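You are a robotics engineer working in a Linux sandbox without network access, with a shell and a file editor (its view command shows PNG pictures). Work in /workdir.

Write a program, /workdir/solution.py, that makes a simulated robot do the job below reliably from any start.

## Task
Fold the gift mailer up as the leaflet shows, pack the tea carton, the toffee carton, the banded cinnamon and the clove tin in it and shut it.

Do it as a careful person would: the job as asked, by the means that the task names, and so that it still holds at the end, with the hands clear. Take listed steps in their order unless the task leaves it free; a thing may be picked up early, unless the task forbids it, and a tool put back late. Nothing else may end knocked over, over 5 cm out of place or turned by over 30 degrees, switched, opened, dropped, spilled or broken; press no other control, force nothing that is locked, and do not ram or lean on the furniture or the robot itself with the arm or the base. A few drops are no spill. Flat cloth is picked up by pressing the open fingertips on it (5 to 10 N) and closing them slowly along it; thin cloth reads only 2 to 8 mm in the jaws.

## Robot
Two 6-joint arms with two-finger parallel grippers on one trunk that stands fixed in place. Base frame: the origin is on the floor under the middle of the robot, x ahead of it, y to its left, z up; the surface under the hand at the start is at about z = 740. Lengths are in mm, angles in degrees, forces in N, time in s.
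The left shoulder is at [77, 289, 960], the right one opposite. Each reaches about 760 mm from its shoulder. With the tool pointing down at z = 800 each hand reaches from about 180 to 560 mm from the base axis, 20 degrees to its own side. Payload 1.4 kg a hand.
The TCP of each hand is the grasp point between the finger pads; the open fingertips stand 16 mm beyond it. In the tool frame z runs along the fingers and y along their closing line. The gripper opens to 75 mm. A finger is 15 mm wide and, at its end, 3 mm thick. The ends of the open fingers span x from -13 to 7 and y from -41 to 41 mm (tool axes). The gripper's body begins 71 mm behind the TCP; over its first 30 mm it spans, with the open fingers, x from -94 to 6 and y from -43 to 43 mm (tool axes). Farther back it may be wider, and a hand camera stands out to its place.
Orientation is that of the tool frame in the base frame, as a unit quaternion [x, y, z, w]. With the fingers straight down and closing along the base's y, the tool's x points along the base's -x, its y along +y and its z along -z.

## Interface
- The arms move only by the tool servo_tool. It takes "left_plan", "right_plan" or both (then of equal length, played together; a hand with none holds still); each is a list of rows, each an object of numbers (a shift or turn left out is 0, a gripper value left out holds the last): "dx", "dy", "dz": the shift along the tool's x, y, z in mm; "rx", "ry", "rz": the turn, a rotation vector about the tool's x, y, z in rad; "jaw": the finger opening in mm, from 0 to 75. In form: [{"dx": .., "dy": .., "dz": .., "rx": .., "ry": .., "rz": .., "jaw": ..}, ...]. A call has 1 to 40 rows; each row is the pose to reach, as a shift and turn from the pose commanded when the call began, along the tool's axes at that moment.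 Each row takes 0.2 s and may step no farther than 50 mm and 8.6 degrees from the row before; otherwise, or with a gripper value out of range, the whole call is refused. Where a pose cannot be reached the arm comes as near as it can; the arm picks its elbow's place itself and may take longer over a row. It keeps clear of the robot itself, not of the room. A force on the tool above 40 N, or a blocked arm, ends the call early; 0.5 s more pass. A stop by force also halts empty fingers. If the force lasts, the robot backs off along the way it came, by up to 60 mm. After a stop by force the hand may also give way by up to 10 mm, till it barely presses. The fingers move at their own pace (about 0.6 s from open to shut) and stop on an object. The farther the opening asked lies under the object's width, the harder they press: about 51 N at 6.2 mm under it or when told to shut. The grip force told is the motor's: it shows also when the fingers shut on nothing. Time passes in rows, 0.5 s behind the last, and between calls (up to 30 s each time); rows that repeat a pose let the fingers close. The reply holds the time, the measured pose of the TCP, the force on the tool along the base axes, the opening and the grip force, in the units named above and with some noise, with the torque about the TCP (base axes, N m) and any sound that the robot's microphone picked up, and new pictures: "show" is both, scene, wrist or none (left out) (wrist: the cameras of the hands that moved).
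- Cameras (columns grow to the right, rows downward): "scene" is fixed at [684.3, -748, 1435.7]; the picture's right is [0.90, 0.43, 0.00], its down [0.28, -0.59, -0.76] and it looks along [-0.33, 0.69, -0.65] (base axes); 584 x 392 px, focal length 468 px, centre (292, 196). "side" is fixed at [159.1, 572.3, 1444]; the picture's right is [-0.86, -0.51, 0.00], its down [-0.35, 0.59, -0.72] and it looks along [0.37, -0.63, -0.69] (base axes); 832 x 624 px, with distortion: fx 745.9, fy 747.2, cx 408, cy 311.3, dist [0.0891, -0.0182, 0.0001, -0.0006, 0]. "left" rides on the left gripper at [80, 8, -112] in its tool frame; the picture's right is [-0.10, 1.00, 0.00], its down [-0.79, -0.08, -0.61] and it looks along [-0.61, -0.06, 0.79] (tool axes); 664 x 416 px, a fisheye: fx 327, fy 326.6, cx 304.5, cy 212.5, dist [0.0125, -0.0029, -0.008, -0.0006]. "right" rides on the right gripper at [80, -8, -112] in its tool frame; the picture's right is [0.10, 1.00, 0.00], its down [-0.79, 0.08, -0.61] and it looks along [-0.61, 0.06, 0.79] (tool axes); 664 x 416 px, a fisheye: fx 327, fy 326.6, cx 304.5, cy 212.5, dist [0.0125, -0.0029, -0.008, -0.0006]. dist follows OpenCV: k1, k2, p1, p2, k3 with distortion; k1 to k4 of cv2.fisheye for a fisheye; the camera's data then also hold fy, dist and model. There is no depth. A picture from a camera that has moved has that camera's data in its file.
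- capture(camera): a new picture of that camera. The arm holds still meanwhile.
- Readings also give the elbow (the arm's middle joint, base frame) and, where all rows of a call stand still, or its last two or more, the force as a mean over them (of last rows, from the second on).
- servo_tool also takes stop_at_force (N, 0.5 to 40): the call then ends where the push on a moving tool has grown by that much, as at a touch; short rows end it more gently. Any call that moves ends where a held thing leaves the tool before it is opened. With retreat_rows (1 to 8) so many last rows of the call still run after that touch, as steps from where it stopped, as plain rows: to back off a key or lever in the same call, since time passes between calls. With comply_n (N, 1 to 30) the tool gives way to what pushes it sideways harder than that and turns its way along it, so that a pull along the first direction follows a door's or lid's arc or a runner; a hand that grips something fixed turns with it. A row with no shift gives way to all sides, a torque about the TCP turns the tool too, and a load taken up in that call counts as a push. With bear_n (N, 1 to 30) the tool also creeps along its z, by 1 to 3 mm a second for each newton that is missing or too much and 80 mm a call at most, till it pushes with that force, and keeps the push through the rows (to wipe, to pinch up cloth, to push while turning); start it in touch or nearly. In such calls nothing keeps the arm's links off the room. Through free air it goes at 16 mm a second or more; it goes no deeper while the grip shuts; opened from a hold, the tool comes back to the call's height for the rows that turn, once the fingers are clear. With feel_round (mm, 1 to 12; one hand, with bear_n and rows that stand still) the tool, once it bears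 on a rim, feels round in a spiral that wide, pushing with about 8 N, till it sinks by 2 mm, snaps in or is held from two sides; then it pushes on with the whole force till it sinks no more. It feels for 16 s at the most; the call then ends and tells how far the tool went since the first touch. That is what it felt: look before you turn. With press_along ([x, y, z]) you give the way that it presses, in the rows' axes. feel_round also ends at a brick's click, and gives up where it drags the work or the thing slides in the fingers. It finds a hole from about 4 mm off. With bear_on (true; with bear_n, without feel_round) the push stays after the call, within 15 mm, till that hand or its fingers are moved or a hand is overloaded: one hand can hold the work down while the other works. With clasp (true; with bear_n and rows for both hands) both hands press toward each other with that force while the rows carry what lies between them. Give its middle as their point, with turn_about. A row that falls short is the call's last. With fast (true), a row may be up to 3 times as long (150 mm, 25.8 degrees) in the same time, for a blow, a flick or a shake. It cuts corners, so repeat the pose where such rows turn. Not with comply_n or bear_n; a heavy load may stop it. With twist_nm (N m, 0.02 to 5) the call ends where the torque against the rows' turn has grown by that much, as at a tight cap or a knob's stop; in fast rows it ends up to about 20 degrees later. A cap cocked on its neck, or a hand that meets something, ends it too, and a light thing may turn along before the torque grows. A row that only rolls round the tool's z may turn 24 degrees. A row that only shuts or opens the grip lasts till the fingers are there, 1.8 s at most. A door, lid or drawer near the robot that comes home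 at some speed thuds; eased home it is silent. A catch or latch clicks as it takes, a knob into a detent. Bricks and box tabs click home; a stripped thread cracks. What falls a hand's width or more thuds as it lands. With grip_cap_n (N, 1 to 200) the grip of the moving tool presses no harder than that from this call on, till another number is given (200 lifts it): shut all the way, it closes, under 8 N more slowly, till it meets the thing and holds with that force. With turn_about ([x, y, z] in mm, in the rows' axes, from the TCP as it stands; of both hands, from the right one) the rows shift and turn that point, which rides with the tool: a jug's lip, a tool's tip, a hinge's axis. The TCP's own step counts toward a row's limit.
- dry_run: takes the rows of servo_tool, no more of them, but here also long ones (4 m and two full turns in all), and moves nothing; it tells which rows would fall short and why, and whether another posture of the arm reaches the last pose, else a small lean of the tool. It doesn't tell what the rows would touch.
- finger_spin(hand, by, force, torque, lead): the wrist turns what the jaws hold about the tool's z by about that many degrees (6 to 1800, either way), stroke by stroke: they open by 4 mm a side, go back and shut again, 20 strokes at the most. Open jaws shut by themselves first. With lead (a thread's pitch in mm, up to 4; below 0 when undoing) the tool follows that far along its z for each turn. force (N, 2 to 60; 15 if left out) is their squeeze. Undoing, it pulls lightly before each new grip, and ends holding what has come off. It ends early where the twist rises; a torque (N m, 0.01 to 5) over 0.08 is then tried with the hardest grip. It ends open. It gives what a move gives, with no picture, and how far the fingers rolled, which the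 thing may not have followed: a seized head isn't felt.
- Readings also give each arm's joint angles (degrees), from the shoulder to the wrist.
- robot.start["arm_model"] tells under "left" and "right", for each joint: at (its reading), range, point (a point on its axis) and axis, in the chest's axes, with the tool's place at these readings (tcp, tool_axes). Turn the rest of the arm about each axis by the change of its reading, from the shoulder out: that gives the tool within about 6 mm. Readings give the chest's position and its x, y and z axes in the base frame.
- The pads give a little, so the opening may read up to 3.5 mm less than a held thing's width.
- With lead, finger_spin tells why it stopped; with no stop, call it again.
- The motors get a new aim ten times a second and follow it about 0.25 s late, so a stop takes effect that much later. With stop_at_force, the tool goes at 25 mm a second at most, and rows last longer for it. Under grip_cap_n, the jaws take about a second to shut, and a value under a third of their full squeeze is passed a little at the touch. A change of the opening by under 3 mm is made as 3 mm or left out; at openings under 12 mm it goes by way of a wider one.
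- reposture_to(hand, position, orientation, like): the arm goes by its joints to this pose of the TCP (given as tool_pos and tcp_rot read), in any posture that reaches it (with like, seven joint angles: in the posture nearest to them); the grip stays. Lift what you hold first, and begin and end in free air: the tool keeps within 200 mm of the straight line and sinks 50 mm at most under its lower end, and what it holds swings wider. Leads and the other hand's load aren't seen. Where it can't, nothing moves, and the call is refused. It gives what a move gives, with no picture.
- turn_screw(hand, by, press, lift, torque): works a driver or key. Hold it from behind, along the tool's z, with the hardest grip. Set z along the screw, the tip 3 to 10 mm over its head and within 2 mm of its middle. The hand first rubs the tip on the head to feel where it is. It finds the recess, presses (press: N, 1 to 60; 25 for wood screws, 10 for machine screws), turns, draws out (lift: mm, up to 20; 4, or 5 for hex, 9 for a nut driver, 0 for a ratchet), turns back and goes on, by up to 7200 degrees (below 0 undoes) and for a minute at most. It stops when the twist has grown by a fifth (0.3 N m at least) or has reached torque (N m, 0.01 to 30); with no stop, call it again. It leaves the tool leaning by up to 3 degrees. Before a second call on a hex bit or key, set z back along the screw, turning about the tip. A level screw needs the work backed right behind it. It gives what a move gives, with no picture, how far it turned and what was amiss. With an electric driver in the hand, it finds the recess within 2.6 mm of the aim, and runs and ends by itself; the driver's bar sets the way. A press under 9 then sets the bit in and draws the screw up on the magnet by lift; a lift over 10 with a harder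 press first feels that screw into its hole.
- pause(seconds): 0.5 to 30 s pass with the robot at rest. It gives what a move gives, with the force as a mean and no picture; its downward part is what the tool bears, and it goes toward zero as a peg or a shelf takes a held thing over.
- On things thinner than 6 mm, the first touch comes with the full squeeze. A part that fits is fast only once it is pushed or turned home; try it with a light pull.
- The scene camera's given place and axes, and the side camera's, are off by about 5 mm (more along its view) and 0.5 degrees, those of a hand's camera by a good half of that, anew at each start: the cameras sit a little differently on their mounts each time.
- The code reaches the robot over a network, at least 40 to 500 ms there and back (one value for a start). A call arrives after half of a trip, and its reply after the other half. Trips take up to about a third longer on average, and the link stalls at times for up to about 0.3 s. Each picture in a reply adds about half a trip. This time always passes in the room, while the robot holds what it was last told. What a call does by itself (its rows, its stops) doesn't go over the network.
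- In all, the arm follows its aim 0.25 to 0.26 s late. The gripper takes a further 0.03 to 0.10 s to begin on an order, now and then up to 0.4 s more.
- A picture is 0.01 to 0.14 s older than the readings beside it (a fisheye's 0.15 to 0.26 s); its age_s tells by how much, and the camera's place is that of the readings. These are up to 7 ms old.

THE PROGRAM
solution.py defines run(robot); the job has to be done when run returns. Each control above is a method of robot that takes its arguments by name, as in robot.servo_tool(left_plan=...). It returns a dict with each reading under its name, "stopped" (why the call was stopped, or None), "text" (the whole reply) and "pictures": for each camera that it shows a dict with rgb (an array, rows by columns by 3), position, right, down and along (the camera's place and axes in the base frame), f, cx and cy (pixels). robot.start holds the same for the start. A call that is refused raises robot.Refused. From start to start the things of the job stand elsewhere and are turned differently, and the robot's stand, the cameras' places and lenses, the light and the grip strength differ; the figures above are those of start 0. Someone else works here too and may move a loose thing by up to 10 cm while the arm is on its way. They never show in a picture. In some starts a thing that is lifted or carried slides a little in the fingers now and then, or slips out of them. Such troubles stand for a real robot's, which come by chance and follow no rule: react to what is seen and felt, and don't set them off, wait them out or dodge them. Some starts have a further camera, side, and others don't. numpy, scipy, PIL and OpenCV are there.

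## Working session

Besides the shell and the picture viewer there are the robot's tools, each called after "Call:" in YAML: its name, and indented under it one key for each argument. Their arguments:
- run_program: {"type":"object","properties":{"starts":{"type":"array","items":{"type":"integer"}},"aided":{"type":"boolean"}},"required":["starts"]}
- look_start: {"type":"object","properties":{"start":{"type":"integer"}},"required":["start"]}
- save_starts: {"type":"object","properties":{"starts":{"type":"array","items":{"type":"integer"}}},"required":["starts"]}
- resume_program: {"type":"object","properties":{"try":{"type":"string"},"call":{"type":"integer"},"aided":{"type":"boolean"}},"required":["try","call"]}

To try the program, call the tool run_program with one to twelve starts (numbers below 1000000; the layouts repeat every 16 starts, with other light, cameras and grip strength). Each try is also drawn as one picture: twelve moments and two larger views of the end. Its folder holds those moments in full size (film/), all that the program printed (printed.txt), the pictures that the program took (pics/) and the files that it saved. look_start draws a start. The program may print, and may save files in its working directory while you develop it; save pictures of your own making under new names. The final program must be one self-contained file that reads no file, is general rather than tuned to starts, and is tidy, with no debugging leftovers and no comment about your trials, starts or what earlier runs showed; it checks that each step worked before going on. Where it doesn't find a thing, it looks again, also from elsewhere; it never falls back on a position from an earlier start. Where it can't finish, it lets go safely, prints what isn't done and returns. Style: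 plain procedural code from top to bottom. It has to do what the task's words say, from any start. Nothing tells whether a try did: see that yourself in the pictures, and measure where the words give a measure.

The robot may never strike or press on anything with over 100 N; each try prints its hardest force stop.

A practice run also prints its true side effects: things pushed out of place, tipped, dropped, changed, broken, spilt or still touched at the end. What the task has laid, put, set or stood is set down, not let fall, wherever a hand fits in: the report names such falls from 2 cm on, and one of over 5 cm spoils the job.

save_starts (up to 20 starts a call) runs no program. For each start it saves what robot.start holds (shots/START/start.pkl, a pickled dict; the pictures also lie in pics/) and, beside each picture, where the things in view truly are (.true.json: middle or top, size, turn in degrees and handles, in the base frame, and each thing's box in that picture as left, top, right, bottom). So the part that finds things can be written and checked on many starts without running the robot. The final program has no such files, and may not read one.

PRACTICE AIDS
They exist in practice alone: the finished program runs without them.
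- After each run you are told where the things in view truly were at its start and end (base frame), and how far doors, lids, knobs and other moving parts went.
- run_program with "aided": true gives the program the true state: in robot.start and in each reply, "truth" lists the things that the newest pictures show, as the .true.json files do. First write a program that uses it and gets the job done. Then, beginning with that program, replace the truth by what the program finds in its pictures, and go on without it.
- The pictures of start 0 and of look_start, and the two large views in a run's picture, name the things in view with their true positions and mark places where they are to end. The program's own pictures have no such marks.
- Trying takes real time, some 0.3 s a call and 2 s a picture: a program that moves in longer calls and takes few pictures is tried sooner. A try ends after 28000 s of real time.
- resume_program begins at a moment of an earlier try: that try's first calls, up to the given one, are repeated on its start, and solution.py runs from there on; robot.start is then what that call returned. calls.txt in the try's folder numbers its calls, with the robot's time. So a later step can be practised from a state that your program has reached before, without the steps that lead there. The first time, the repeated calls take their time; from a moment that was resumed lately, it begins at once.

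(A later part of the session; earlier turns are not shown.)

```bash
cd /workdir; cat parts/35_goods.py parts/40_arrange.py
```

```text
# ---------------------------------------------------------- handling goods

GRIP = np.array([-4, 0, 8])
PITCH = 36


def holding(pitch=PITCH, roll=0):
    """The tool's axes in those of a good that it grips across its width."""
    return turn(X, roll) @ turn(Y, -pitch) @ TOOL_DOWN


def grip_at(pose, hold, lift=0):
    return pose[:3] + (15 + lift) * Z, turn(Z, pose[3]) @ hold


def leeway(hand, place, rot, point=TIP):
    """How much room a pose leaves to the joints' limits, the trunk and the leaflet."""
    bulges = np.array([(90, 0, -122), (-85, 25, -85), (-85, -25, -85)])
    clear = charted(room["clear"], place + (bulges - point) @ rot.T).min()
    return min(inverse(hand, place - rot @ point, rot)[1], clear - 38)


def choose_grip(hand, name, pose, holds):
    """The good's pose, turned as its symmetry allows, and the first hold within reach."""
    poses = [pose + (0, 0, 0, spin) for spin in range(0, 360, 15 if name == "clove tin" else 180)]
    for hold in holds:
        rooms = [min(leeway(hand, *grip_at(turned, hold, lift), GRIP) for lift in (0, 80))
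                 for turned in poses]
        if max(rooms) > 10:
            return poses[np.argmax(rooms)], hold
    return None


def take(robot, hand, name, holds):
    """Look at a good from close above and grip it; its pose and the hold, or None."""
    width = GOODS[name][1]
    for _ in range(3):
        grip = choose_grip(hand, name, room[name], holds)
        if grip is None:
            return None
        pose, hold = grip
        travel(robot, hand, *grip_at(pose, hold, 80), GRIP, jaw=75, settle=2)
        seen = find_good([photograph(robot, hand)], name, pose[2] - TABLE, pose[:3])
        if seen is None:
            return None
        room[name] = seen
        say('seen',name,seen,T.get(name,{}).get('centre'),T.get(name,{}).get('yaw'))
        change = np.r_[seen[:3] - pose[:3], wrap(seen[3] - pose[3], 180) * (name != "clove tin")]
        if np.abs(change).max() > 20:
            continue
        pose = pose + change
        move(robot, hand, grip_at(pose, hold, 24), point=GRIP, step=18, jaw=min(width + 28, 75))
        move(robot, hand, grip_at(pose, hold), point=GRIP, step=5)
        if abs(set_jaws(robot, hand, 0, cap=10) - width) < 6:
            rep('held',hand,GRIP)
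            return pose, hold
        rep('missed',hand,GRIP)
        set_jaws(robot, hand, 75)
        move(robot, hand, grip_at(pose, hold, 80), point=GRIP)
    return None


def set_down(robot, hand, name, pose, hold):
    move(robot, hand, grip_at(pose, hold, 16), point=GRIP, step=12, settle=2, patience=0)
    move(robot, hand, grip_at(pose, hold, -1), point=GRIP, step=5, settle=2, patience=0)
    set_jaws(robot, hand, GOODS[name][1] + 8)
    room[name] = pose
    move(robot, hand, grip_at(pose, hold, 25), point=GRIP, step=10, settle=0)


# ------------------------------------------------------------ making room

CENTRE = np.array([45, 0, 0])
ANY_HOLD = [holding(pitch, roll) for roll in (0, 9, -9) for pitch in (PITCH, 20, 0, -20)]


def shoulder(hand):
    return np.array([60, 300 * SIDE[hand], TABLE])


def nearest_hand(place):
    return "left" if place[1] > -30 else "right"


def overview(robot, swing, pitch):
    """Pictures of the table from both hands, held high and swung outward by so many degrees."""
    for hand, side in SIDE.items():
        heading = turn(Z, swing * side)
        travel(robot, hand, shoulder(hand) + heading @ (250, 0, 250), heading @ holding(pitch),
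               jaw=75, settle=3)
    return [photograph(robot, hand) for hand in SIDE]


def fixed_cameras(robot):
    return [name for name in robot.start["pictures"] if name not in SIDE]


def survey(robot):
    """Find the blank, learn the errors of cameras and arms from it, and chart the table."""
    close = overview(robot, -25, 25) + overview(robot, 10, 5)
    fixed = [photograph(robot, name) for name in fixed_cameras(robot)]
    for hand in SIDE:
        say('tips',fit_fingertips([view for view in close if view["name"] == hand]),belief['values'][MOUNT[hand]])
    place, match = find_blank(fixed + close)
    say('blank',place,match)
    if match < 0.5:
        return None
    assume(PLACE, place, np.array([15, 15, 4]))
    fit_views(fixed)
    fit_views(close, (40, 30, 20, 12, 6, 4, 3, 3))
    map_table(fixed + close)
    return fixed + close


def search(robot, names, views=()):
    """Find goods on the table, looking from more and more places."""
    for pose in ((0, 15), (35, 15), (-35, 15), (10, 40), None):
        found = {name: find_good(views, name) for name in names if views}
        room.update({name: seen for name, seen in found.items() if seen is not None})
        names = [name for name in names if found.get(name) is None]
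        if not names:
            return
        if pose:
            views = overview(robot, *pose) + [photograph(robot, "scene")]
    raise Trouble("not found: " + ", ".join(names))


def work_place():
    """Where the blank can lie straight before the robot, clear of the leaflet and the edge."""
    places = np.outer(np.arange(290, 440, 5.0), X)
    ahead = charted(room["clear"], places[:, None] + [(286, y, 0) for y in (-90, 0, 90)])
    behind = charted(room["table"], places[:, None] + [(-130, y, 0) for y in (-200, 200)])
    cost = (np.abs(places[:, 0] - 385) - 9 * np.minimum(ahead.min(axis=1) - 20, 0)
            - 3 * np.minimum(behind.max(axis=1) - 8, 0) + 999 * (ahead.min(axis=1) == 0))
    return places[cost.argmin()]


def swept(goal):
    """How far each cell is from all that the blank, and later the hands, will pass over."""
    start = belief["values"][PLACE]
    shift = np.r_[(goal + CENTRE - at(*CENTRE))[:2], 0]
    passed = np.any([footprint(start + shift * part) for part in np.linspace(0, 1, 12)], axis=0)
    return CELL * distance_transform_edt(~passed & (np.abs(GRID[..., 1]) > 300))


def draw_near(robot, hand, name):
    """Slide a good that lies too far off for a grip toward the shoulder, by a finger on its top."""
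    out = unit((room[name][:3] - shoulder(hand)) * (1, 1, 0))
    top = GOODS[name][2] * Z
    rots = [aim(out * slope - Z, np.cross(Z, out) * SIDE[hand]) for slope in (0.4, 0.6, 0.8, 1, 1.3)]
    rot = next((rot for rot in rots if leeway(hand, room[name][:3] + 20 * out + top, rot) > 10), rots[-1])
    travel(robot, hand, room[name][:3] - 15 * out + 90 * Z, rot, jaw=75, settle=2)
    seen = find_good([photograph(robot, hand)], name, near=room[name][:3])
    if seen is None:
        return
    place = seen[:3] + top - 4 * out
    others = np.array([room[other][:3] for other in GOODS if other != name])
    length = np.clip(np.linalg.norm(place - shoulder(hand)) - 500, 40, 170)
    ends = [place - length * turn(Z, angle) @ out for angle in (0, 20, -20, 40, -40)]
    end = max(ends, key=lambda end: min(90, np.linalg.norm(
        np.linspace(place, end, 8)[2:, None] - others, axis=2).min()))
    hold_down(robot, hand, place, rot, 5, 0)
    pull = 2.5 * unit(end - place) - 5 * Z
    move(robot, hand, (place, rot, pull), (end, rot, pull), step=8, settle=2)
    room[name] = np.r_[where(hand)[0][:2], TABLE, seen[3]]
    lift_off(robot, hand, 70)


def set_aside(robot, hand, name, distance):
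    """Carry a good, low over the table, to a free spot beside the work."""
    free = ((distance > 80) & (room["table"] > 55) & (GRID[..., 0] > 348)
            & (np.linalg.norm((GRID - shoulder(hand))[..., :2], axis=2) < 470))
    for other in set(GOODS) - {name}:
        free &= np.linalg.norm((GRID - room[other][:3])[..., :2], axis=2) > 115
    if not free.any():
        raise Trouble(f"there is no free spot for the {name}")
    spot = min(GRID[free], key=lambda spot: np.linalg.norm(spot - room[name][:3]))
    grip = take(robot, hand, name, ANY_HOLD)
    if grip is None:
        return False
    goal, hold = np.r_[spot[:2], TABLE, 0], grip[1]
    move(robot, hand, grip_at(*grip, 35), point=GRIP, step=12, settle=0, patience=0)
    travel(robot, hand, *grip_at(goal, hold, 35), GRIP, settle=0, patience=0)
    set_down(robot, hand, name, goal, hold)
    move(robot, hand, grip_at(goal, hold, 90), point=GRIP, settle=0)
    return True


def make_ready(robot, name, distance):
    """See to it that a good lies out of the way, where it can be gripped for packing."""
    for _ in range(6):
        pose = room[name]
        hand = nearest_hand(pose)
        if (charted(distance, corners(name, pose)).min() > 35
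                and choose_grip(hand, name, pose, [holding()])):
            return
        try:
            if choose_grip(hand, name, pose, ANY_HOLD) is None:
                draw_near(robot, hand, name)
            elif set_aside(robot, hand, name, distance):
                return
            else:
                search(robot, [name])
        except Trouble as trouble:
            recover(robot, trouble)
            search(robot, [name])
    raise Trouble(f"the {name} could not be set ready")


def recover(robot, trouble):
    """After a move that went wrong, let go and take both hands up."""
    print("trouble:", trouble)
    say('RECOVER',trouble)
    for hand in SIDE:
        rest_where_read(hand)
        set_jaws(robot, hand, min(arms[hand]["width"] + 20, 75))
        place, rot = where(hand)
        if place[2] < TABLE + 150:
            move(robot, hand, (place - 60 * rot[:, 2] + 40 * Z, rot), step=12)


def still_there(robot, hand):
    """Look from above whether the mailer is where it was last seen."""
    before = at(0, 0, 0)
    doubt(PLACE, (3, 3, 1))
    return misfit(look(robot, hand)) < 0.08 and np.linalg.norm(at(0, 0, 0) - before) < 15


def drag_blank(robot, shift):
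    """Press two fingertips on the blank and slide it as far as one hand can, up to a shift."""
    shifts = np.linspace(0 * shift, 1.15 * shift, 12)

    def stroke(hand, spot, spin):
        rot = turn(Z, spin) @ TOOL_DOWN
        good = [leeway(hand, place, rot) > 14 and charted(room["table"], place) > 45
                for place in at(*spot) + shifts]
        count = (good + [False]).index(False)
        return count - np.linalg.norm(spot - CENTRE) / 40 - abs(spin) / 200, count, hand, spot, rot

    _, count, hand, spot, rot = max(
        (stroke(hand, np.array([x, y, CARD]), spin) for hand in SIDE for spin in (0, -45, 45, -90, 90)
         for x in (-50, 0, 50, 120, 185) for y in (-45, 0, 45)), key=lambda plan: (plan[1] > 1, plan[0]))
    if count < 2:
        raise Trouble("the blank lies out of reach")
    travel(robot, hand, at(*spot) + 75 * Z, rot, jaw=75, settle=2)
    if still_there(robot, hand):
        place, pull = at(*spot), 12 * (0.5 * unit(shift) - Z)
        hold_down(robot, hand, place, rot, 12, 75)
        move(robot, hand, (place, rot, pull), (place + shifts[count - 1], rot, pull), step=11, settle=3)
        rep(('dragged',count,local(place + shifts[count - 1])),hand)
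        lift_off(robot, hand, 100)


def swing_blank(robot, angle):
    """Pin the blank's middle with one hand, and push it round by an edge with the other."""
    hand = "left" if angle > 0 else "right"
    side, rot = SIDE[hand], turn(Z, -20 * SIDE[hand]) @ holding(20)
    along = np.cross(Z, EDGE_NORMAL)
    free = np.all([panel_at(EDGE_POINT + out * EDGE_NORMAL + aside * along) < 0
                   for out in (3, 20, 38) for aside in (-14, 0, 14)], axis=0)
    solid = np.all([panel_at(EDGE_POINT - 4 * EDGE_NORMAL + aside * along) >= 0 for aside in (-14, 14)], 0)
    levers = side * np.cross(EDGE_NORMAL, EDGE_POINT - CENTRE)[:, 2]

    def round_to(spot, degrees):
        return at(*CENTRE + turn(Z, side * degrees) @ (spot - CENTRE))

    def stroke(edge):
        spot, reached = EDGE_POINT[edge] + 5 * EDGE_NORMAL[edge], -99
        for degrees in np.arange(-8, abs(angle) + 4, 4):
            place = round_to(spot, degrees)
            if (side * place[1] < 50 or leeway(hand, place, turn(Z, -20 * side) @ holding(36)) < 8
                    and leeway(hand, place, rot) < 8 or charted(room["table"], place) < 20):
                break
            reached = min(degrees, abs(angle))
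        return reached + levers[edge] / 20, reached, spot, spot + 17 * EDGE_NORMAL[edge]

    _, reached, spot, start = max((stroke(edge) for edge in np.flatnonzero(free & solid & (levers > 75))[::2]),
                                  key=lambda plan: plan[0])
    if reached <= 0:
        raise Trouble("no edge of the blank can be pushed")
    pin = aim(np.array([0.4, 0.6 * side, -1]), -X)
    travel(robot, OTHER[hand], at(*CENTRE) + 80 * Z, pin, jaw=75, settle=2)
    if not still_there(robot, OTHER[hand]):
        return
    hold_down(robot, OTHER[hand], at(*CENTRE + CARD * Z), pin, 8, 0)
    travel(robot, hand, at(*start) + 60 * Z, rot, jaw=0)
    hold_down(robot, hand, at(*start) + 2 * Z, rot, 5, 0)

    def stop(degrees):
        place = round_to(spot, degrees) + 2 * Z
        return place, rot, 2 * unit(round_to(spot, degrees + 1) + 2 * Z - place) - 5 * Z

    sent = reached - 2
    move(robot, hand, *[stop(degrees) for degrees in steps(-2, sent, 3)], step=12, settle=2)
    for _ in range(4):
        have, want = (unit(place - at(*CENTRE)) for place in (where(hand)[0], stop(reached)[0]))
        short = side * np.degrees(np.cross(have, want)[2])
        rep(('swing',hand,spot,round(reached),round(short,1)),hand)
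        if short < 1:
            break
        sent += min(0.8 * short, 5)
        move(robot, hand, stop(sent), step=5, settle=2)
    place = stop(reached - short - 3)[0]
    move(robot, hand, (place, rot), (place + 80 * Z, rot), step=20)
    lift_off(robot, OTHER[hand], 80)


def lay_blank(robot, goal):
    """Slide and turn the blank till it lies straight at the work place."""
    for _ in range(12):
        shift = (goal + CENTRE - at(*CENTRE)) * (1, 1, 0)
        angle = -wrap(belief["values"][2])
        try:
            if np.linalg.norm(shift / (10, 18, 1)) > 1 + (abs(angle) > 3) * (shift[0] > -10):
                drag_blank(robot, shift)
            elif abs(angle) > 3:
                swing_blank(robot, angle)
            else:
                return
        except Trouble as trouble:
            recover(robot, trouble)
        views = overview(robot, -25, 25) + [photograph(robot, "scene")]
        assume(PLACE, find_blank(views)[0], np.array([8, 8, 3]))
        fit_views(views)
    raise Trouble("the blank could not be laid straight")
```

```bash
cd /workdir; cat parts/50_fold.py parts/60_pack.py parts/70_shut.py; cat D.py; cat last.sh
```

```text
# ----------------------------------------------------------------- folding

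DWELL = 10


def hold_down(robot, hand, place, rot, force, jaw):
    move(robot, hand, (place + 60 * Z, rot), (place + 15 * Z, rot), jaw=jaw, step=30)
    move(robot, hand, (place, rot), (place, rot, -force * Z), step=5.5)


def lift_off(robot, hand, height=60, jaw=None):
    place, rot = where(hand, which="planned")
    move(robot, hand, (place, rot), (place + height * Z, rot), jaw=jaw)


def peel(robot, hand, panel, edge, rot, angle, squeeze, bear, gap):
    """Raise a flat panel: one finger bears behind its crease, the other rolls its edge up."""
    out = toward(*PANELS[panel][1])
    hinge = np.cross(out, Z)
    rot = turn(hinge, -2) @ rot
    move(robot, hand, (on(panel, edge) - (37.5 - gap) * out + 25 * Z, rot), jaw=75, step=35, settle=2)
    look(robot, hand)
    place = on(panel, edge) - (37.5 - gap) * out
    move(robot, hand, (place, rot), (place, rot, -12 * Z), step=10)
    point = fingertip(rot, -out, 75)
    place, rot = where(hand, point)
    press = -bear * Z
    move(robot, hand, (place, rot, press), (place, turn(hinge, -1) @ rot, press), point=point)
    width = set_jaws(robot, hand, 50, cap=squeeze)
    point = fingertip(rot, -out, width)
    place, rot = where(hand, point)
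    stops = [(place, turn(hinge, part) @ rot, press) for part in np.linspace(0, angle, 16)]
    move(robot, hand, *stops, point=point)
    place, rot = stops[-1][:2]
    set_jaws(robot, hand, 75)
    move(robot, hand, (place, rot), (place + 15 * Z + 5 * out, rot), (place + 70 * Z, turn(hinge, -angle) @ rot),
         point=point)
    return width


def against(crease, panel, spot, angle, rot, moment):
    """A stop that holds a crease at an angle by a spot of a panel, against a moment in N mm."""
    place = on(panel, spot, {crease: angle})
    way = on(panel, spot, {crease: angle + 1}) - place
    return place, rot, way * np.radians(moment) / dot(way, way)


def steps(first, last, step=9):
    return np.linspace(first, last, 2 + int(abs(last - first) / step))


def rest_after(angle):
    """Where a crease springs back to from its farthest fold."""
    return 0.55 * angle - 4


def fold_front(robot):
    """Grip the front wall, tip the base up by it to crease the back wall, then overfold it."""
    hold_down(robot, "left", at(83, 60, CARD), tool((-0.05, -0.4, -1), (0, 1, 0)), 14, 0)

    def grip(angle, tip=0):
        hinge, axis = at(56.5, 0, CARD / 2), toward(0, 1, 0)
        place = on("front", (-91, -40, 0), {"front": angle})
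        return (hinge + turn(axis, tip) @ (place - hinge),
                turn(axis, angle + tip - 90) @ tool((0, 0.8, -1), (0, -1, 0)))

    place, rot = grip(60)
    move(robot, "right", (place + toward(-22, 0, 50), rot), (place + toward(-22, 0, 0), rot),
         (place, rot), jaw=75, step=15)
    width = set_jaws(robot, "right", 0, cap=30)
    tips = [grip(60 - 0.45 * tip, tip) for tip in np.linspace(0, 75, 11)]
    move(robot, "right", *tips, *tips[:4:-1])
    lift_off(robot, "left", 130)
    move(robot, "right", *tips[4::-1])
    hold_down(robot, "left", at(36, 60, CARD), tool((0.03, -0.55, -1), (0, 1, 0)), 17, 0)
    doubt(PLACE, (8, 8, 3))
    assume(CREASE["front"], 57, 5)
    assume(CREASE["back"], 23, 6)
    look(robot, "left", "right")
    move(robot, "right", *[(*grip(angle), -3 * Z) for angle in steps(60, 128, 7)], grip(128))
    rot = grip(128)[1]
    set_jaws(robot, "right", 20)
    point = fingertip(rot, toward(-1, 0, 0), 20)

    def stop(angle, moment):
        return against("front", "front", (-103, -40, -3), angle, rot, moment)

    place = stop(146, 0)[0]
    move(robot, "right", stop(126, 240), stop(136, 280), (place, rot, toward(3, 0, -8)),
         (place, rot, toward(5.5, 0, -18)), point=point, step=5)
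    robot.pause(seconds=DWELL)
    peek(robot,'right','front max')
    move(robot, "right", *[stop(angle, 0) for angle in steps(142, 125)], point=point, step=12)
    stops = [(stop(angle, 0)[0], grip(angle)[1]) for angle in steps(120, 80)]
    move(robot, "right", *stops, point=point, jaw=35)
    lift_off(robot, "right", 70)
    return width


def between(value, table):
    """Read off a table of {value: point} by straight lines."""
    return np.array([np.interp(value, list(table), column) for column in zip(*table.values())])


def fold_back(robot):
    """Sweep the lid up from behind: first with the base held, then on with a side wall held."""
    def stop(angle, moment):
        along = between(angle, {20: (0.5, 0.75, -0.45), 45: (0.25, 0.88, -0.4),
                                75: (-0.1, 0.95, -0.28), 100: (-0.2, 0.85, -0.45),
                                135: (0, 0.75, -0.65)})
        spot = between(angle, {20: (250, -88, -7), 70: (242, -85, -7), 85: (205, -85, -9),
                               110: (136, -85, -13), 146: (131, -85, -15)})
        return against("back", "back", spot, angle, tool(along, (-1, 0, 0)), moment)

    point, start = TIP - 27 * Z, belief["values"][CREASE["back"]] - 4
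    place, rot, _ = stop(start, 0)
    move(robot, "right", (at(30, -200, 130), rot), (place - 60 * rot[:, 2] + toward(-20, -30, 15), rot),
         (place - 45 * rot[:, 2], rot), (place, rot), point=point, jaw=0)
    move(robot, "right", *[stop(angle, 220) for angle in steps(start, 70)], point=point, step=15)
    robot.pause(seconds=3)
    move(robot, "right", *[stop(angle, 0) for angle in steps(65, 30)], point=point)
    lift_off(robot, "left", 90)
    hold_down(robot, "left", at(0, 205, CARD), tool((0, -0.7, -1), (0, 1, 0)), 20, 75)
    move(robot, "right", *[stop(angle, 220) for angle in steps(30, 105, 5)], point=point, step=15)
    place, rot, _ = stop(146, 0)
    move(robot, "right", *[stop(angle, 220) for angle in steps(105, 146, 3)],
         (place, rot, toward(-4.5, 0, -13.5)), point=point, step=15)
    robot.pause(seconds=DWELL)
    peek(robot, "scene",'back max')
    place, rot, _ = stop(72, 0)
    move(robot, "right", *[stop(angle, 0) for angle in steps(142, 72, 6)],
         (place + toward(-10, -70, 10), stop(30, 0)[1]), point=point)
    return stop


def hold_side(robot, hand):
    """Bear on a side that lies flat; two fingertips, set apart, also keep it from turning."""
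    side = SIDE[hand]
    hold_down(robot, hand, at(-4, 153 * side, CARD), tool((0, -0.5 * side, -1), (0, side, 0)), 18, 45)


def hold_front(robot, hand):
    """Grip the front wall, set it upright and bear down on it."""
    side = SIDE[hand]
    rot = tool((0, -side, -1), (0, side, 0))
    wall, place = on("front", (-101, 48 * side, 0)), at(-56.5, 48 * side, 44)
    move(robot, hand, (wall + toward(0, 60 * side, 85), rot), jaw=45, step=35)
    move(robot, hand, (wall, rot), step=20, settle=2)
    width = set_jaws(robot, hand, 0, cap=35)
    move(robot, hand, (place, rot), settle=2)
    move(robot, hand, (place, rot, -13 * Z))
    return width


def let_go(robot, hand, jaw, back=80):
    """Take the push off, open the fingers and draw them back."""
    place, rot = where(hand)
    move(robot, hand, (place, rot), settle=2)
    set_jaws(robot, hand, jaw)
    move(robot, hand, (place + 10 * Z - back * rot[:, 2], rot))


def stand_by(robot, hand):
    """Take a hand out to its own side, where its camera sees the whole mailer."""
    side = SIDE[hand]
    move(robot, hand, (at(-30, 205 * side, 215), tool((0.15, -0.75 * side, -0.65), (-1, 0, 0))),
         jaw=75, step=35, settle=3)


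def ear_tool(hand, wall, angle):
    poses = {"front": {0: (0.45, -0.58, -0.8, -0.3, 1, 0), 90: (0.15, -0.7, -0.7, -0.25, 1, 0),
                       150: (0.05, -0.65, -0.72, -0.15, 1, 0)},
             "back": {10: (-0.1, -0.75, -0.65, -1, 0, 0), 50: (0.3, -0.72, -0.65, -1, 0, 0),
                      90: (0.8, -0.65, -0.65, -1, 0, 0), 150: (1, -0.6, -0.68, -1, 0, 0)}}[wall]
    return tool(*between(angle, poses).reshape(2, 3) * (1, SIDE[hand], 1))


def fold_ear(robot, hand, wall):
    """Push an ear round, low down so that its wall stays put, and hold it there to set."""
    side, ear, end = SIDE[hand], f"{hand} {wall} ear", 1 if wall == "back" else -1

    def stop(angle, moment):
        return against(ear, ear, (79 * end, 136 * side, -5), angle, ear_tool(hand, wall, angle),
                       moment)

    start = belief["values"][CREASE[ear]]
    place, rot, _ = stop(start - 32, 0)
    move(robot, hand, (place + toward(0, 75 * side, 75), rot),
         (place + toward(0, 20 * side, 15), rot), jaw=0, step=35)
    move(robot, hand, (place, rot), *[stop(angle, 65) for angle in steps(start, 152, 8)], step=10)
    robot.pause(seconds=DWELL)

    rot = stop(120, 0)[1]
    stops = [(stop(angle, 0)[0], rot) for angle in steps(135, 80, 15)]
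    move(robot, hand, *stops, (stops[-1][0] + toward(-10, 65 * side, 60), rot))


def stand_lid_up(robot, hand):
    """Push the back wall upright by the tuck flap; its crease's friction then keeps it there."""
    side = SIDE[hand]
    rot = tool((0.15, -0.8 * side, -0.6), (-1, 0, 0))

    def stop(angle, moment):
        return against("back", "back", (262, 68 * side, -9), angle, rot, moment)

    start = belief["values"][CREASE["back"]] - 7
    place = stop(start, 0)[0]
    move(robot, hand, (at(20, 175 * side, 250), rot), (place - 75 * rot[:, 2], rot), (place, rot),
         jaw=0, step=35)
    move(robot, hand, *[stop(angle, 90) for angle in steps(start, 93, 3)], step=12)
    place = stop(83, 0)[0]
    move(robot, hand, (place, rot), (place - 75 * rot[:, 2], rot), (at(0, 175 * side, 250), rot))


def side_tool(hand, lean, pitch=0.55):
    """Fingers that close across a side wall, leaning out from the mailer by so many degrees."""
    return turn(toward(SIDE[hand], 0, 0), -lean) @ tool((pitch, 0, -1), (-1, 0, 0))


def roll_side(robot, hand):
    """Lift a side upright and roll its end over the ears.

    The upper finger draws away from the creases as it pushes, so that both of them bend.
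    """
    side, corner = SIDE[hand], np.array([4, 0, 16])

    def stop(outer, top, inner, lever, force, lean=55, jaw=56):
        angles = {f"{hand} outer": outer, f"{hand} top": top, f"{hand} inner": inner}
        place = on(f"{hand} inner", (0, (173 + lever) * side, -2), angles)
        way, rot = np.radians(outer + top + inner + 65), side_tool(hand, lean)
        return (place + rot[:, 1] * np.sign(rot[:, 1] @ toward(0, side, 0)) * jaw / 2, rot,
                force * toward(0, side * np.cos(way), np.sin(way)), jaw)

    rot = side_tool(hand, 55)
    move(robot, hand, (at(0, 255 * side, 90), rot), (at(0, 250 * side, 22), rot), point=corner,
         jaw=0, step=35)
    lifts = [stop(outer, 4, 31, 40 - 0.38 * outer, 1, jaw=0)[:3] for outer in steps(0, 58, 15)]
    move(robot, hand, (at(0, 245 * side, 5), rot), (at(0, 215 * side, 5), rot), *lifts,
         point=corner, step=10)
    for jaw in (20, 40, 56):
        move(robot, hand, stop(58, 4, 31, 17, 0.6, jaw=jaw)[:3], point=corner, jaw=jaw, settle=0)
    follow(robot, hand, [
        stop(75, 4, 33, 16, 1.2), stop(90, 6, 38, 16, 2.5), stop(90, 12, 48, 18, 4, 52),
        stop(90, 25, 50, 21, 4, 45), stop(90, 42, 50, 24, 3.7, 36), stop(90, 60, 50, 28, 3.3, 25),
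        stop(88, 76, 50, 33, 3, 12), stop(86, 84, 54, 40, 2.7, 3, 50)], corner)
    move(robot, hand, (at(5, 85 * side, 20), side_tool(hand, 0), -2 * Z), point=corner, jaw=38)


def seat_tabs(robot, hand):
    """Squeeze a rolled side shut, and press its tabs into their slots with the palm."""
    side, palm, rot = SIDE[hand], np.array([5, 0, -71]), side_tool(hand, 0, 1.1)
    place, inward = at(-32, 99 * side, 71), toward(0, -side, 0)
    move(robot, hand, (place + 12 * inward, rot, -Z), point=palm, jaw=33, step=12)
    sounds.clear()
    for force in (14, 18, 22):
        move(robot, hand, (place, rot, inward), point=palm, jaw=0, grip_cap_n=21 + force, settle=7)
        move(robot, hand, (place, rot, inward - force * Z), point=palm)
        set_jaws(robot, hand, 9)
        set_jaws(robot, hand, 14)
        if "click" in sounds:
            break
    move(robot, hand, (place, rot), (place + 30 * Z, side_tool(hand, 0)), point=palm, jaw=25)
    return "click" in sounds


# ----------------------------------------------------------------- packing
# Three goods lie side by side on the mailer's floor, and the tin on the tea carton.

PACKING = {"banded cinnamon": (4, -57, CARD), "toffee carton": (6, 49, CARD),
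           "tea carton": (6, -8, CARD), "clove tin": (16, -6, CARD + 20)}


def pack(robot, hand, name):
    grip = take(robot, hand, name, [holding()])
    if grip is None:
        return False
    spot = np.array(PACKING[name])
    hold = holding(roll=spot[1] / 7)

    def goal(side=0):
        return np.r_[at(*spot + side * Y), belief["values"][2]]

    move(robot, hand, grip_at(*grip, 35), point=GRIP, step=12, settle=0, patience=0)
    travel(robot, hand, *grip_at(np.r_[at(0, 230 * SIDE[hand], 0), goal()[3]], hold, 85), GRIP,
           settle=0, patience=0)
    move(robot, hand, grip_at(goal(), hold, 85 - spot[2]), point=GRIP, settle=2, patience=0)
    doubt(PLACE, (2, 2, 1))
    look(robot, hand)
    move(robot, hand, grip_at(goal(), hold, 70 - spot[2]), point=GRIP, patience=0)
    set_down(robot, hand, name, goal(), hold)
    move(robot, hand, grip_at(goal(), hold, 85 - spot[2]), point=GRIP, settle=0)
    move(robot, hand, grip_at(np.r_[at(0, 230 * SIDE[hand], 0), goal()[3]], hold, 95), point=GRIP,
         step=35, jaw=75)
    return True


# ---------------------------------------------------------------- shutting

def fold_wing(robot, hand, angle=160):
    """Draw a wing round with one finger, then squeeze it against the lid to set."""
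    side, wing = SIDE[hand], hand + " wing"
    rot = tool((0, -side, -0.58), (0, 0, -1))
    point = fingertip(rot, toward(-1, 0, 0), 56)

    def stop(angle, moment):
        return against(wing, wing, (176, 131 * side, -3), angle, rot, moment)

    start = belief["values"][CREASE[wing]]
    place = stop(start - 28, 0)[0]
    move(robot, hand, (place + toward(0, 55 * side, 30), rot), (place, rot), point=point, jaw=56, step=35)
    move(robot, hand, *[stop(part, 90) for part in steps(start, 125, 8)], point=point, step=10)
    peek(robot,'scene','125')
    jaw = 3 + 38 * np.tan(np.radians(180 - angle))
    middle = on("lid", (176, 55 * side, jaw / 2 - CARD / 2))
    move(robot, hand, (middle, rot), jaw=jaw, grip_cap_n=200, settle=3)
    robot.pause(seconds=DWELL)
    peek(robot,'scene','max')
    move(robot, hand, (stop(135, 0)[0], rot), point=fingertip(rot, toward(-1, 0, 0), 36), jaw=36)
    move(robot, hand, *[stop(part, 0) for part in steps(125, 85, 10)],
         (stop(85, 0)[0] + toward(0, 80 * side, 30), rot), point=point, jaw=56)


def crease_tuck(robot):
    """Grip the tuck flap and turn it as far as the wrist goes."""
    def grip(angle):
        return (on("tuck", (266, -40, 0), {"tuck": angle}),
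                turn(toward(0, -1, 0), angle) @ tool((0, 0.55, -1), (0, -1, 0)))

    place, rot = grip(0)
    move(robot, "right", (at(0, -170, 285), rot), (place - 60 * rot[:, 2], rot), (place, rot), jaw=50,
         step=30)
    width = set_jaws(robot, "right", 0, cap=30)
    move(robot, "right", *[grip(angle) for angle in steps(0, 78, 6)])
    robot.pause(seconds=DWELL / 2)
    move(robot, "right", *[grip(angle) for angle in steps(78, 45, 6)])
    let_go(robot, "right", 30, 60)
    return width


def shut_lid(robot):
    """Press the tuck flap down, carry it in between the fingertips and press the lid home."""
    def stop(lid, tuck, force, ahead, jaw):
        rot = turn(toward(0, -1, 0), 4 + 0.58 * lid) @ tool((0, 0.45, -1), (0, -1, 0))
        near = on("tuck", (274, -25, -2), {"lid": lid, "tuck": tuck})
        return (near - rot @ (fingertip(rot, toward(-1, 0, 0), jaw) - TIP), rot,
                toward(ahead, 0, -force), jaw)

    start = belief["values"][CREASE["tuck"]]
    place, rot = stop(0, start, 0, 0, 75)[:2]
    move(robot, "right", (place + toward(-15, -30, 45), rot), (place + 8 * Z, rot), jaw=75, step=25)
    sts=[stop(7, 65, 2.5, 0.9, 75), stop(7, 85, 4.5, 1.6, 75), stop(7, 105, 5, 1.7, 66),
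               stop(8, 122, 5, 1.7, 52), stop(10, 132, 5, 1, 38)]
    follow(robot,"right",sts,most=3)
    follow(robot,"right",[stop(lid,132,4.5,0,38) for lid in (18,28,38,48,58,67,74,74)],most=5)
    peek(robot,'scene','in')
    rot = tool((0.1, -0.95, -1), (0, 1, 0))

    def press(lid, force):
        return on("lid", (205, 58, -2), {"lid": lid}), rot, -force * Z

    move(robot, "left", (press(62, 0)[0] + toward(10, 60, 70), rot), press(58, 0), jaw=0, step=30)
    move(robot, "left", press(74, 3.5), step=8)
    peek(robot,'scene','held')
    let_go(robot, "right", 52)
    peek(robot,'scene','free')
    move(robot, "left", *[press(lid, 5) for lid in steps(74, 90, 5)], step=10)
    peek(robot,'scene','90')
    move(robot, "left", press(90, 15), settle=3)
    peek(robot,'scene','pressed')
    lift_off(robot, "left", 70)
    stand_by(robot,'right');stand_by(robot,'left')
# dev harness: wraps the robot, logs, checks clearances, saves state
import glob,pickle,signal,time,os
for _f in sorted(glob.glob('/workdir/parts/[0-8]*.py')):exec(compile(open(_f).read(),_f,'exec'))
from scipy.ndimage import distance_transform_edt
from scipy.spatial import cKDTree
np.set_printoptions(precision=1,suppress=True,linewidth=200)
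LOG=open('log.txt','w');T={};N={'calls':0,'pics':0,'clock':0}
def say(*a):print(*a,file=LOG,flush=True)
ALIAS={'front':'front wall','back':'back wall','tuck':'tuck flap','outer':'outer wall','top':'wall top','inner':'inner wall','wing':'lid wing'}
def tname(n):return 'gift mailer '+' '.join(n.split()[:-1]+[ALIAS.get(n.split()[-1],n.split()[-1])])
def short(n):return n if ' ' not in n else ''.join(w[0] for w in n.split())
def truth(est=False):
    if 'gift mailer' not in T:return 'est '+str(belief['values'][:3])+' '.join(f"{short(n)}={belief['values'][i]:.0f}" for n,i in CREASE.items() if abs(belief['values'][i])>1.5)
    m=T['gift mailer'];v=belief['values']
    s=f"[{m['centre'][0]:.0f} {m['centre'][1]:.0f} {wrap(m['yaw']+90):.0f}"+(f" t{m['tilt']}" if m['tilt'] else '')+']'+(str(v[:3]) if est else '')
    b=T.get(tname('back'))
    for n in('left back ear','right back ear'):
        t=T.get(tname(n))
        if t and t['n']==N['calls'] and not(b and b['n']==N['calls']) and t['centre'][2]>745:
            p=turn(Z,-wrap(m['yaw']+90))@(np.array(t['centre'])-m['centre']);o=(np.sin(np.radians(t['now']))*26);c=np.array([56.5-p[0],p[2]])
            b=T[tname('back')]=dict(n=N['calls'],now=wrap(180-np.degrees(np.arctan2(c[1],c[0])+np.arctan2(o,30.5))))
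    for n,i in CREASE.items():
        t=T.get(tname(n))
        if t and (abs(t['now'])>1.5 or est and abs(v[i])>1.5):s+=f" {short(n)}={t['now']:.0f}"+('' if t['n']==N['calls'] else '?')+(f"/{v[i]:.0f}" if est else '')
    return s
def local(p):return turn(Z,-belief['values'][2])@(p-at(0,0,0))
def push(h,pt=TIP):
    a=arms[h];p,R,ps,ax=forward(h,a['read']);J=np.cross(ax,p+R@pt-ps)/1000;w=1/(FRICTION*STIFFNESS)
    return turn(Z,-belief['values'][2])@np.linalg.lstsq(J*w[:,None],(a['sent']-a['read']-.7*a['way']*FRICTION)*STIFFNESS*w,rcond=None)[0]
def rep(tag,h=None,pt=TIP):
    say(tag,*([h[0],local(where(h,pt)[0]),'F',push(h,pt),'w',arms[h]['width']] if h else []),truth())
DIST=[distance_transform_edt(np.pad(BLANK[::2,::2]!=k,100,constant_values=True)).astype(np.float32) for k in range(len(NAMES))]
def cloud(h,q,jaw):
    P=[]
    for d in np.arange(0,88,7.):
        x0=np.interp(d,[0,56,66,87],[-8,-55,-85,-94]);t=np.interp(d,[0,25,76,87],[2.5,5,24,5])
        for x in np.linspace(x0,6,int((6-x0)/10)+2):
            P+=[(x,s*(jaw/2+y),16-d,0,d>20) for s in(1,-1) for y in(0,t)]
    P+=[(x,y,z,0,2) for x in np.linspace(-94,6,9) for y in np.linspace(-43,43,8) for z in(-71,-101)]
    P+=[(-44,0,z,33,2) for z in(-110,-130,-150,-170)]+[(90,8*SIDE[h],-122,22,3)]+[(x,0,-135,7,3) for x in(0,20,40,60)]+[(x,y,-106,4,2) for x in(-60,-44,-28) for y in(-47,47)]
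    P=np.array(P,float);p,R,ps,ax,_=true_tool(h,q,belief['values']);W=np.c_[p+P[:,:3]@R.T,P[:,3:]]
    for a,b,r in((5,3,36),(3,2,32)):W=np.r_[W,[np.r_[ps[a]+(ps[b]-ps[a])*t,r,4] for t in np.linspace(0,1,5 if a==5 else 9)]]
    f=unit(np.cross(ax[3],ps[4]-ps[3]))*SIDE[h]*-1*(1 if h=='right' else -1)
    f=f*np.sign(f@forward(h,np.r_[q[:4],90,0])[1][:,0])*-1
    for t in(45,65,85):
        for a in range(0,360,45):W=np.r_[W,[np.r_[ps[4]+f*t+26*(np.cos(a/57.3)*ax[3]+np.sin(a/57.3)*np.cross(f,ax[3])),5,5]]]
    return W
PART=['tip','finger','body','cam','arm','motor']
def clearance(h,q,jaw,values=None):
    W=cloud(h,q,jaw);W=W[W[:,4]>0];rots,sh=panel_frames(belief['values'] if values is None else values);out=[]
    for k,n in enumerate(NAMES):
        f=(W[:,:3]-sh[k])@rots[k];c=np.clip(np.round(f[:,:2]+400),0,799).astype(int)
        d=np.hypot(DIST[k][c[:,1],c[:,0]],f[:,2])-W[:,3]-1.4;i=d.argmin();out.append((d[i],PART[int(W[i,4])],n))
    d=W[:,2]-W[:,3]-TABLE;i=d.argmin();out.append((d[i],PART[int(W[i,4])],'table'))
    d=np.hypot(np.maximum(W[:,0]-130,0),np.maximum(np.abs(W[:,2]-878)-15,0))-W[:,3];i=d.argmin();out.append((d[i],PART[int(W[i,4])],'plate'))
    return out
def apart(ql,qr):
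    a,b=cloud('left',ql,arms['left']['jaw']),cloud('right',qr,arms['right']['jaw'])
    return (np.linalg.norm(a[:,None,:3]-b[None,:,:3],axis=2)-a[:,None,3]-b[None,:,3]).min()
class Wrap:
    def __init__(s,r):s.r=r;s.start=r.start;s.Refused=r.Refused;s.note(r.start)
    def note(s,r):
        N['clock']=r.get('clock',N['clock'])
        for t in r.get('truth',[]):T[t['name']]=dict(t,n=N['calls'])
        return r
    def __getattr__(s,k):
        def f(**kw):
            r=getattr(s.r,k)(**kw);N['calls']+=1
            big={h[0]:(r[h+'_force'],np.round(arms[h]['force']).tolist()) for h in SIDE if h+'_force' in r and np.linalg.norm(r[h+'_force'])>N.get('big',32)}
            if big:say('      force',k[:5],big)
            if 'left the tool' in (r['stopped'] or ''):say('   (lost)')
            elif r['stopped'] or 'short' in r['text']:say('!!',k,r['stopped'],' | '.join(l for l in r['text'].split('\n') if not l.startswith(('left_','right_','chest','clock')))[:500])
            for l in r['text'].split('\n'):
                if 'sound' in l or 'click' in l or 'heard' in l:say('   ~~',l[:200])
            if r['stopped'] and 'left the tool' not in r['stopped']:
                for h in SIDE:
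                    if h+'_joint angles' in r:
                        q=np.delete(np.array(r[h+'_joint angles'],float),2);p,R=true_tool(h,q,belief['values'])[:2];say('   at',h,local(p+R@TIP),'q',q,'F',r[h+'_force'],[(round(c[0]),)+c[1:] for c in sorted(clearance(h,q,arms[h]['width']))[:3]])
            return s.note(r)
        return f
def begin(robot,state=None,limit=900):
    signal.alarm(limit)
    if state:
        st=pickle.load(open(state if state[0]=='/' else glob.glob(f'/workdir/runs/{state}.pkl')[0],'rb'))
        arms.update(st[0]);belief.update(st[1]);T.update(st[2]);N.update(st[3])
        if len(st)>4 and 'room' in globals():room.update(st[4])
    robot=Wrap(robot)
    if not state:
        start_belief()
        for h in SIDE:arms[h]=dict(jaw=75.)
        note_readings(robot.start)
        for h in SIDE:rest_where_read(h)
    return robot
def save(name):
    pickle.dump((arms,belief,T,N,globals().get('room',{})),open(name+'.pkl','wb'));say('SAVED',name,'call',N['calls'],'t',N['clock'],truth(True))
def overlay(view,reach=3):
    v=belief['values'];cam=true_camera(view,v);im=(255*(view['rgb'][...,::-1]/255.)**.8).astype(np.uint8).copy()
    pn,p,a,fr=visible_edges(v,cam[0])
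    for q in project(view,cam,p):cv2.circle(im,tuple(np.int32(q*4+.5)),2,(0,0,255),-1,shift=2)
    pn,p,a,ms,ns,sc=match_edges(view,v,reach)
    for q,m in zip(project(view,cam,p),ms*sc):cv2.circle(im,tuple(np.int32(q*4+.5)),3,(0,255,0) if abs(m)<1.2 else (0,255,255),-1,shift=2)
    return im
_fit=fit_views
def fit_views(views,*a,**k):
    st=pickle.dumps((belief,arms,T));r=_fit(views,*a,**k)
    for v in views:
        if 'id' not in v:
            N['pics']+=1;v['id']=N['pics']
            pickle.dump(({k:w for k,w in v.items() if k not in('hue','light','card','table','kind')},st),open(f"v{v['id']:03d}.pk",'wb'))
        cv2.imwrite(f"o{v['id']:03d}_{v['name']}.jpg",overlay(v))
    say('  fit',[f"{v['id']}{v['name'][:2]}" for v in views],r[0],round(r[1],2),f'mis {misfit(views):.3f}',truth(True));return r
def from_truth():
    m=T['gift mailer'];assume(PLACE,[*m['centre'][:2],wrap(m['yaw']+90)],np.array([3,3,1]))

_move=move
def move(robot,hand,*a,**k):
    _move(robot,hand,*a,**k)
    if N.get('verbose',1):rep('   mv '+str(local(a[-1][0])),hand,k.get('point',TIP))
def jd(h):
    a=arms[h];say('      dq',h[0],np.round(a['sent']-a['read']-.7*a['way']*FRICTION,2),'tau',np.round(100*(a['sent']-a['read']-.7*a['way']*FRICTION)*STIFFNESS),'q',a['read'])

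def peek(robot,cam,tag=''):
    v=photograph(robot,cam);rep(tag,cam if cam in SIDE else None);return v
def tell(*names):
    for n,i in CREASE.items():
        t=T.get(tname(n))
        if t and t['n']>=N['calls']-3 and (not names or n in names or short(n) in names):assume(i,t['now'],2.)

def dbg(robot,h,tag,out):
    if not N.get('dbg'):return
    photograph(robot,h);R=where(h)[1]
    say(tag,'in',local(where(h,fingertip(h,R,-out))[0]),'out',local(where(h,fingertip(h,R,out))[0]),'w',arms[h]['width'],'F',push(h),truth())
#!/bin/bash
d=$(ls -d /workdir/runs/* | tail -1); echo $d; tail -${1:-40} $d/log.txt | sed -E 's/ (lfe|lbe|rfe|rbe|lo|ro|lt|rt|li|ri|front|back)=(8[789]|9[012])\??(\/(8[789]|9[012]))?\b\??//g'; date
```

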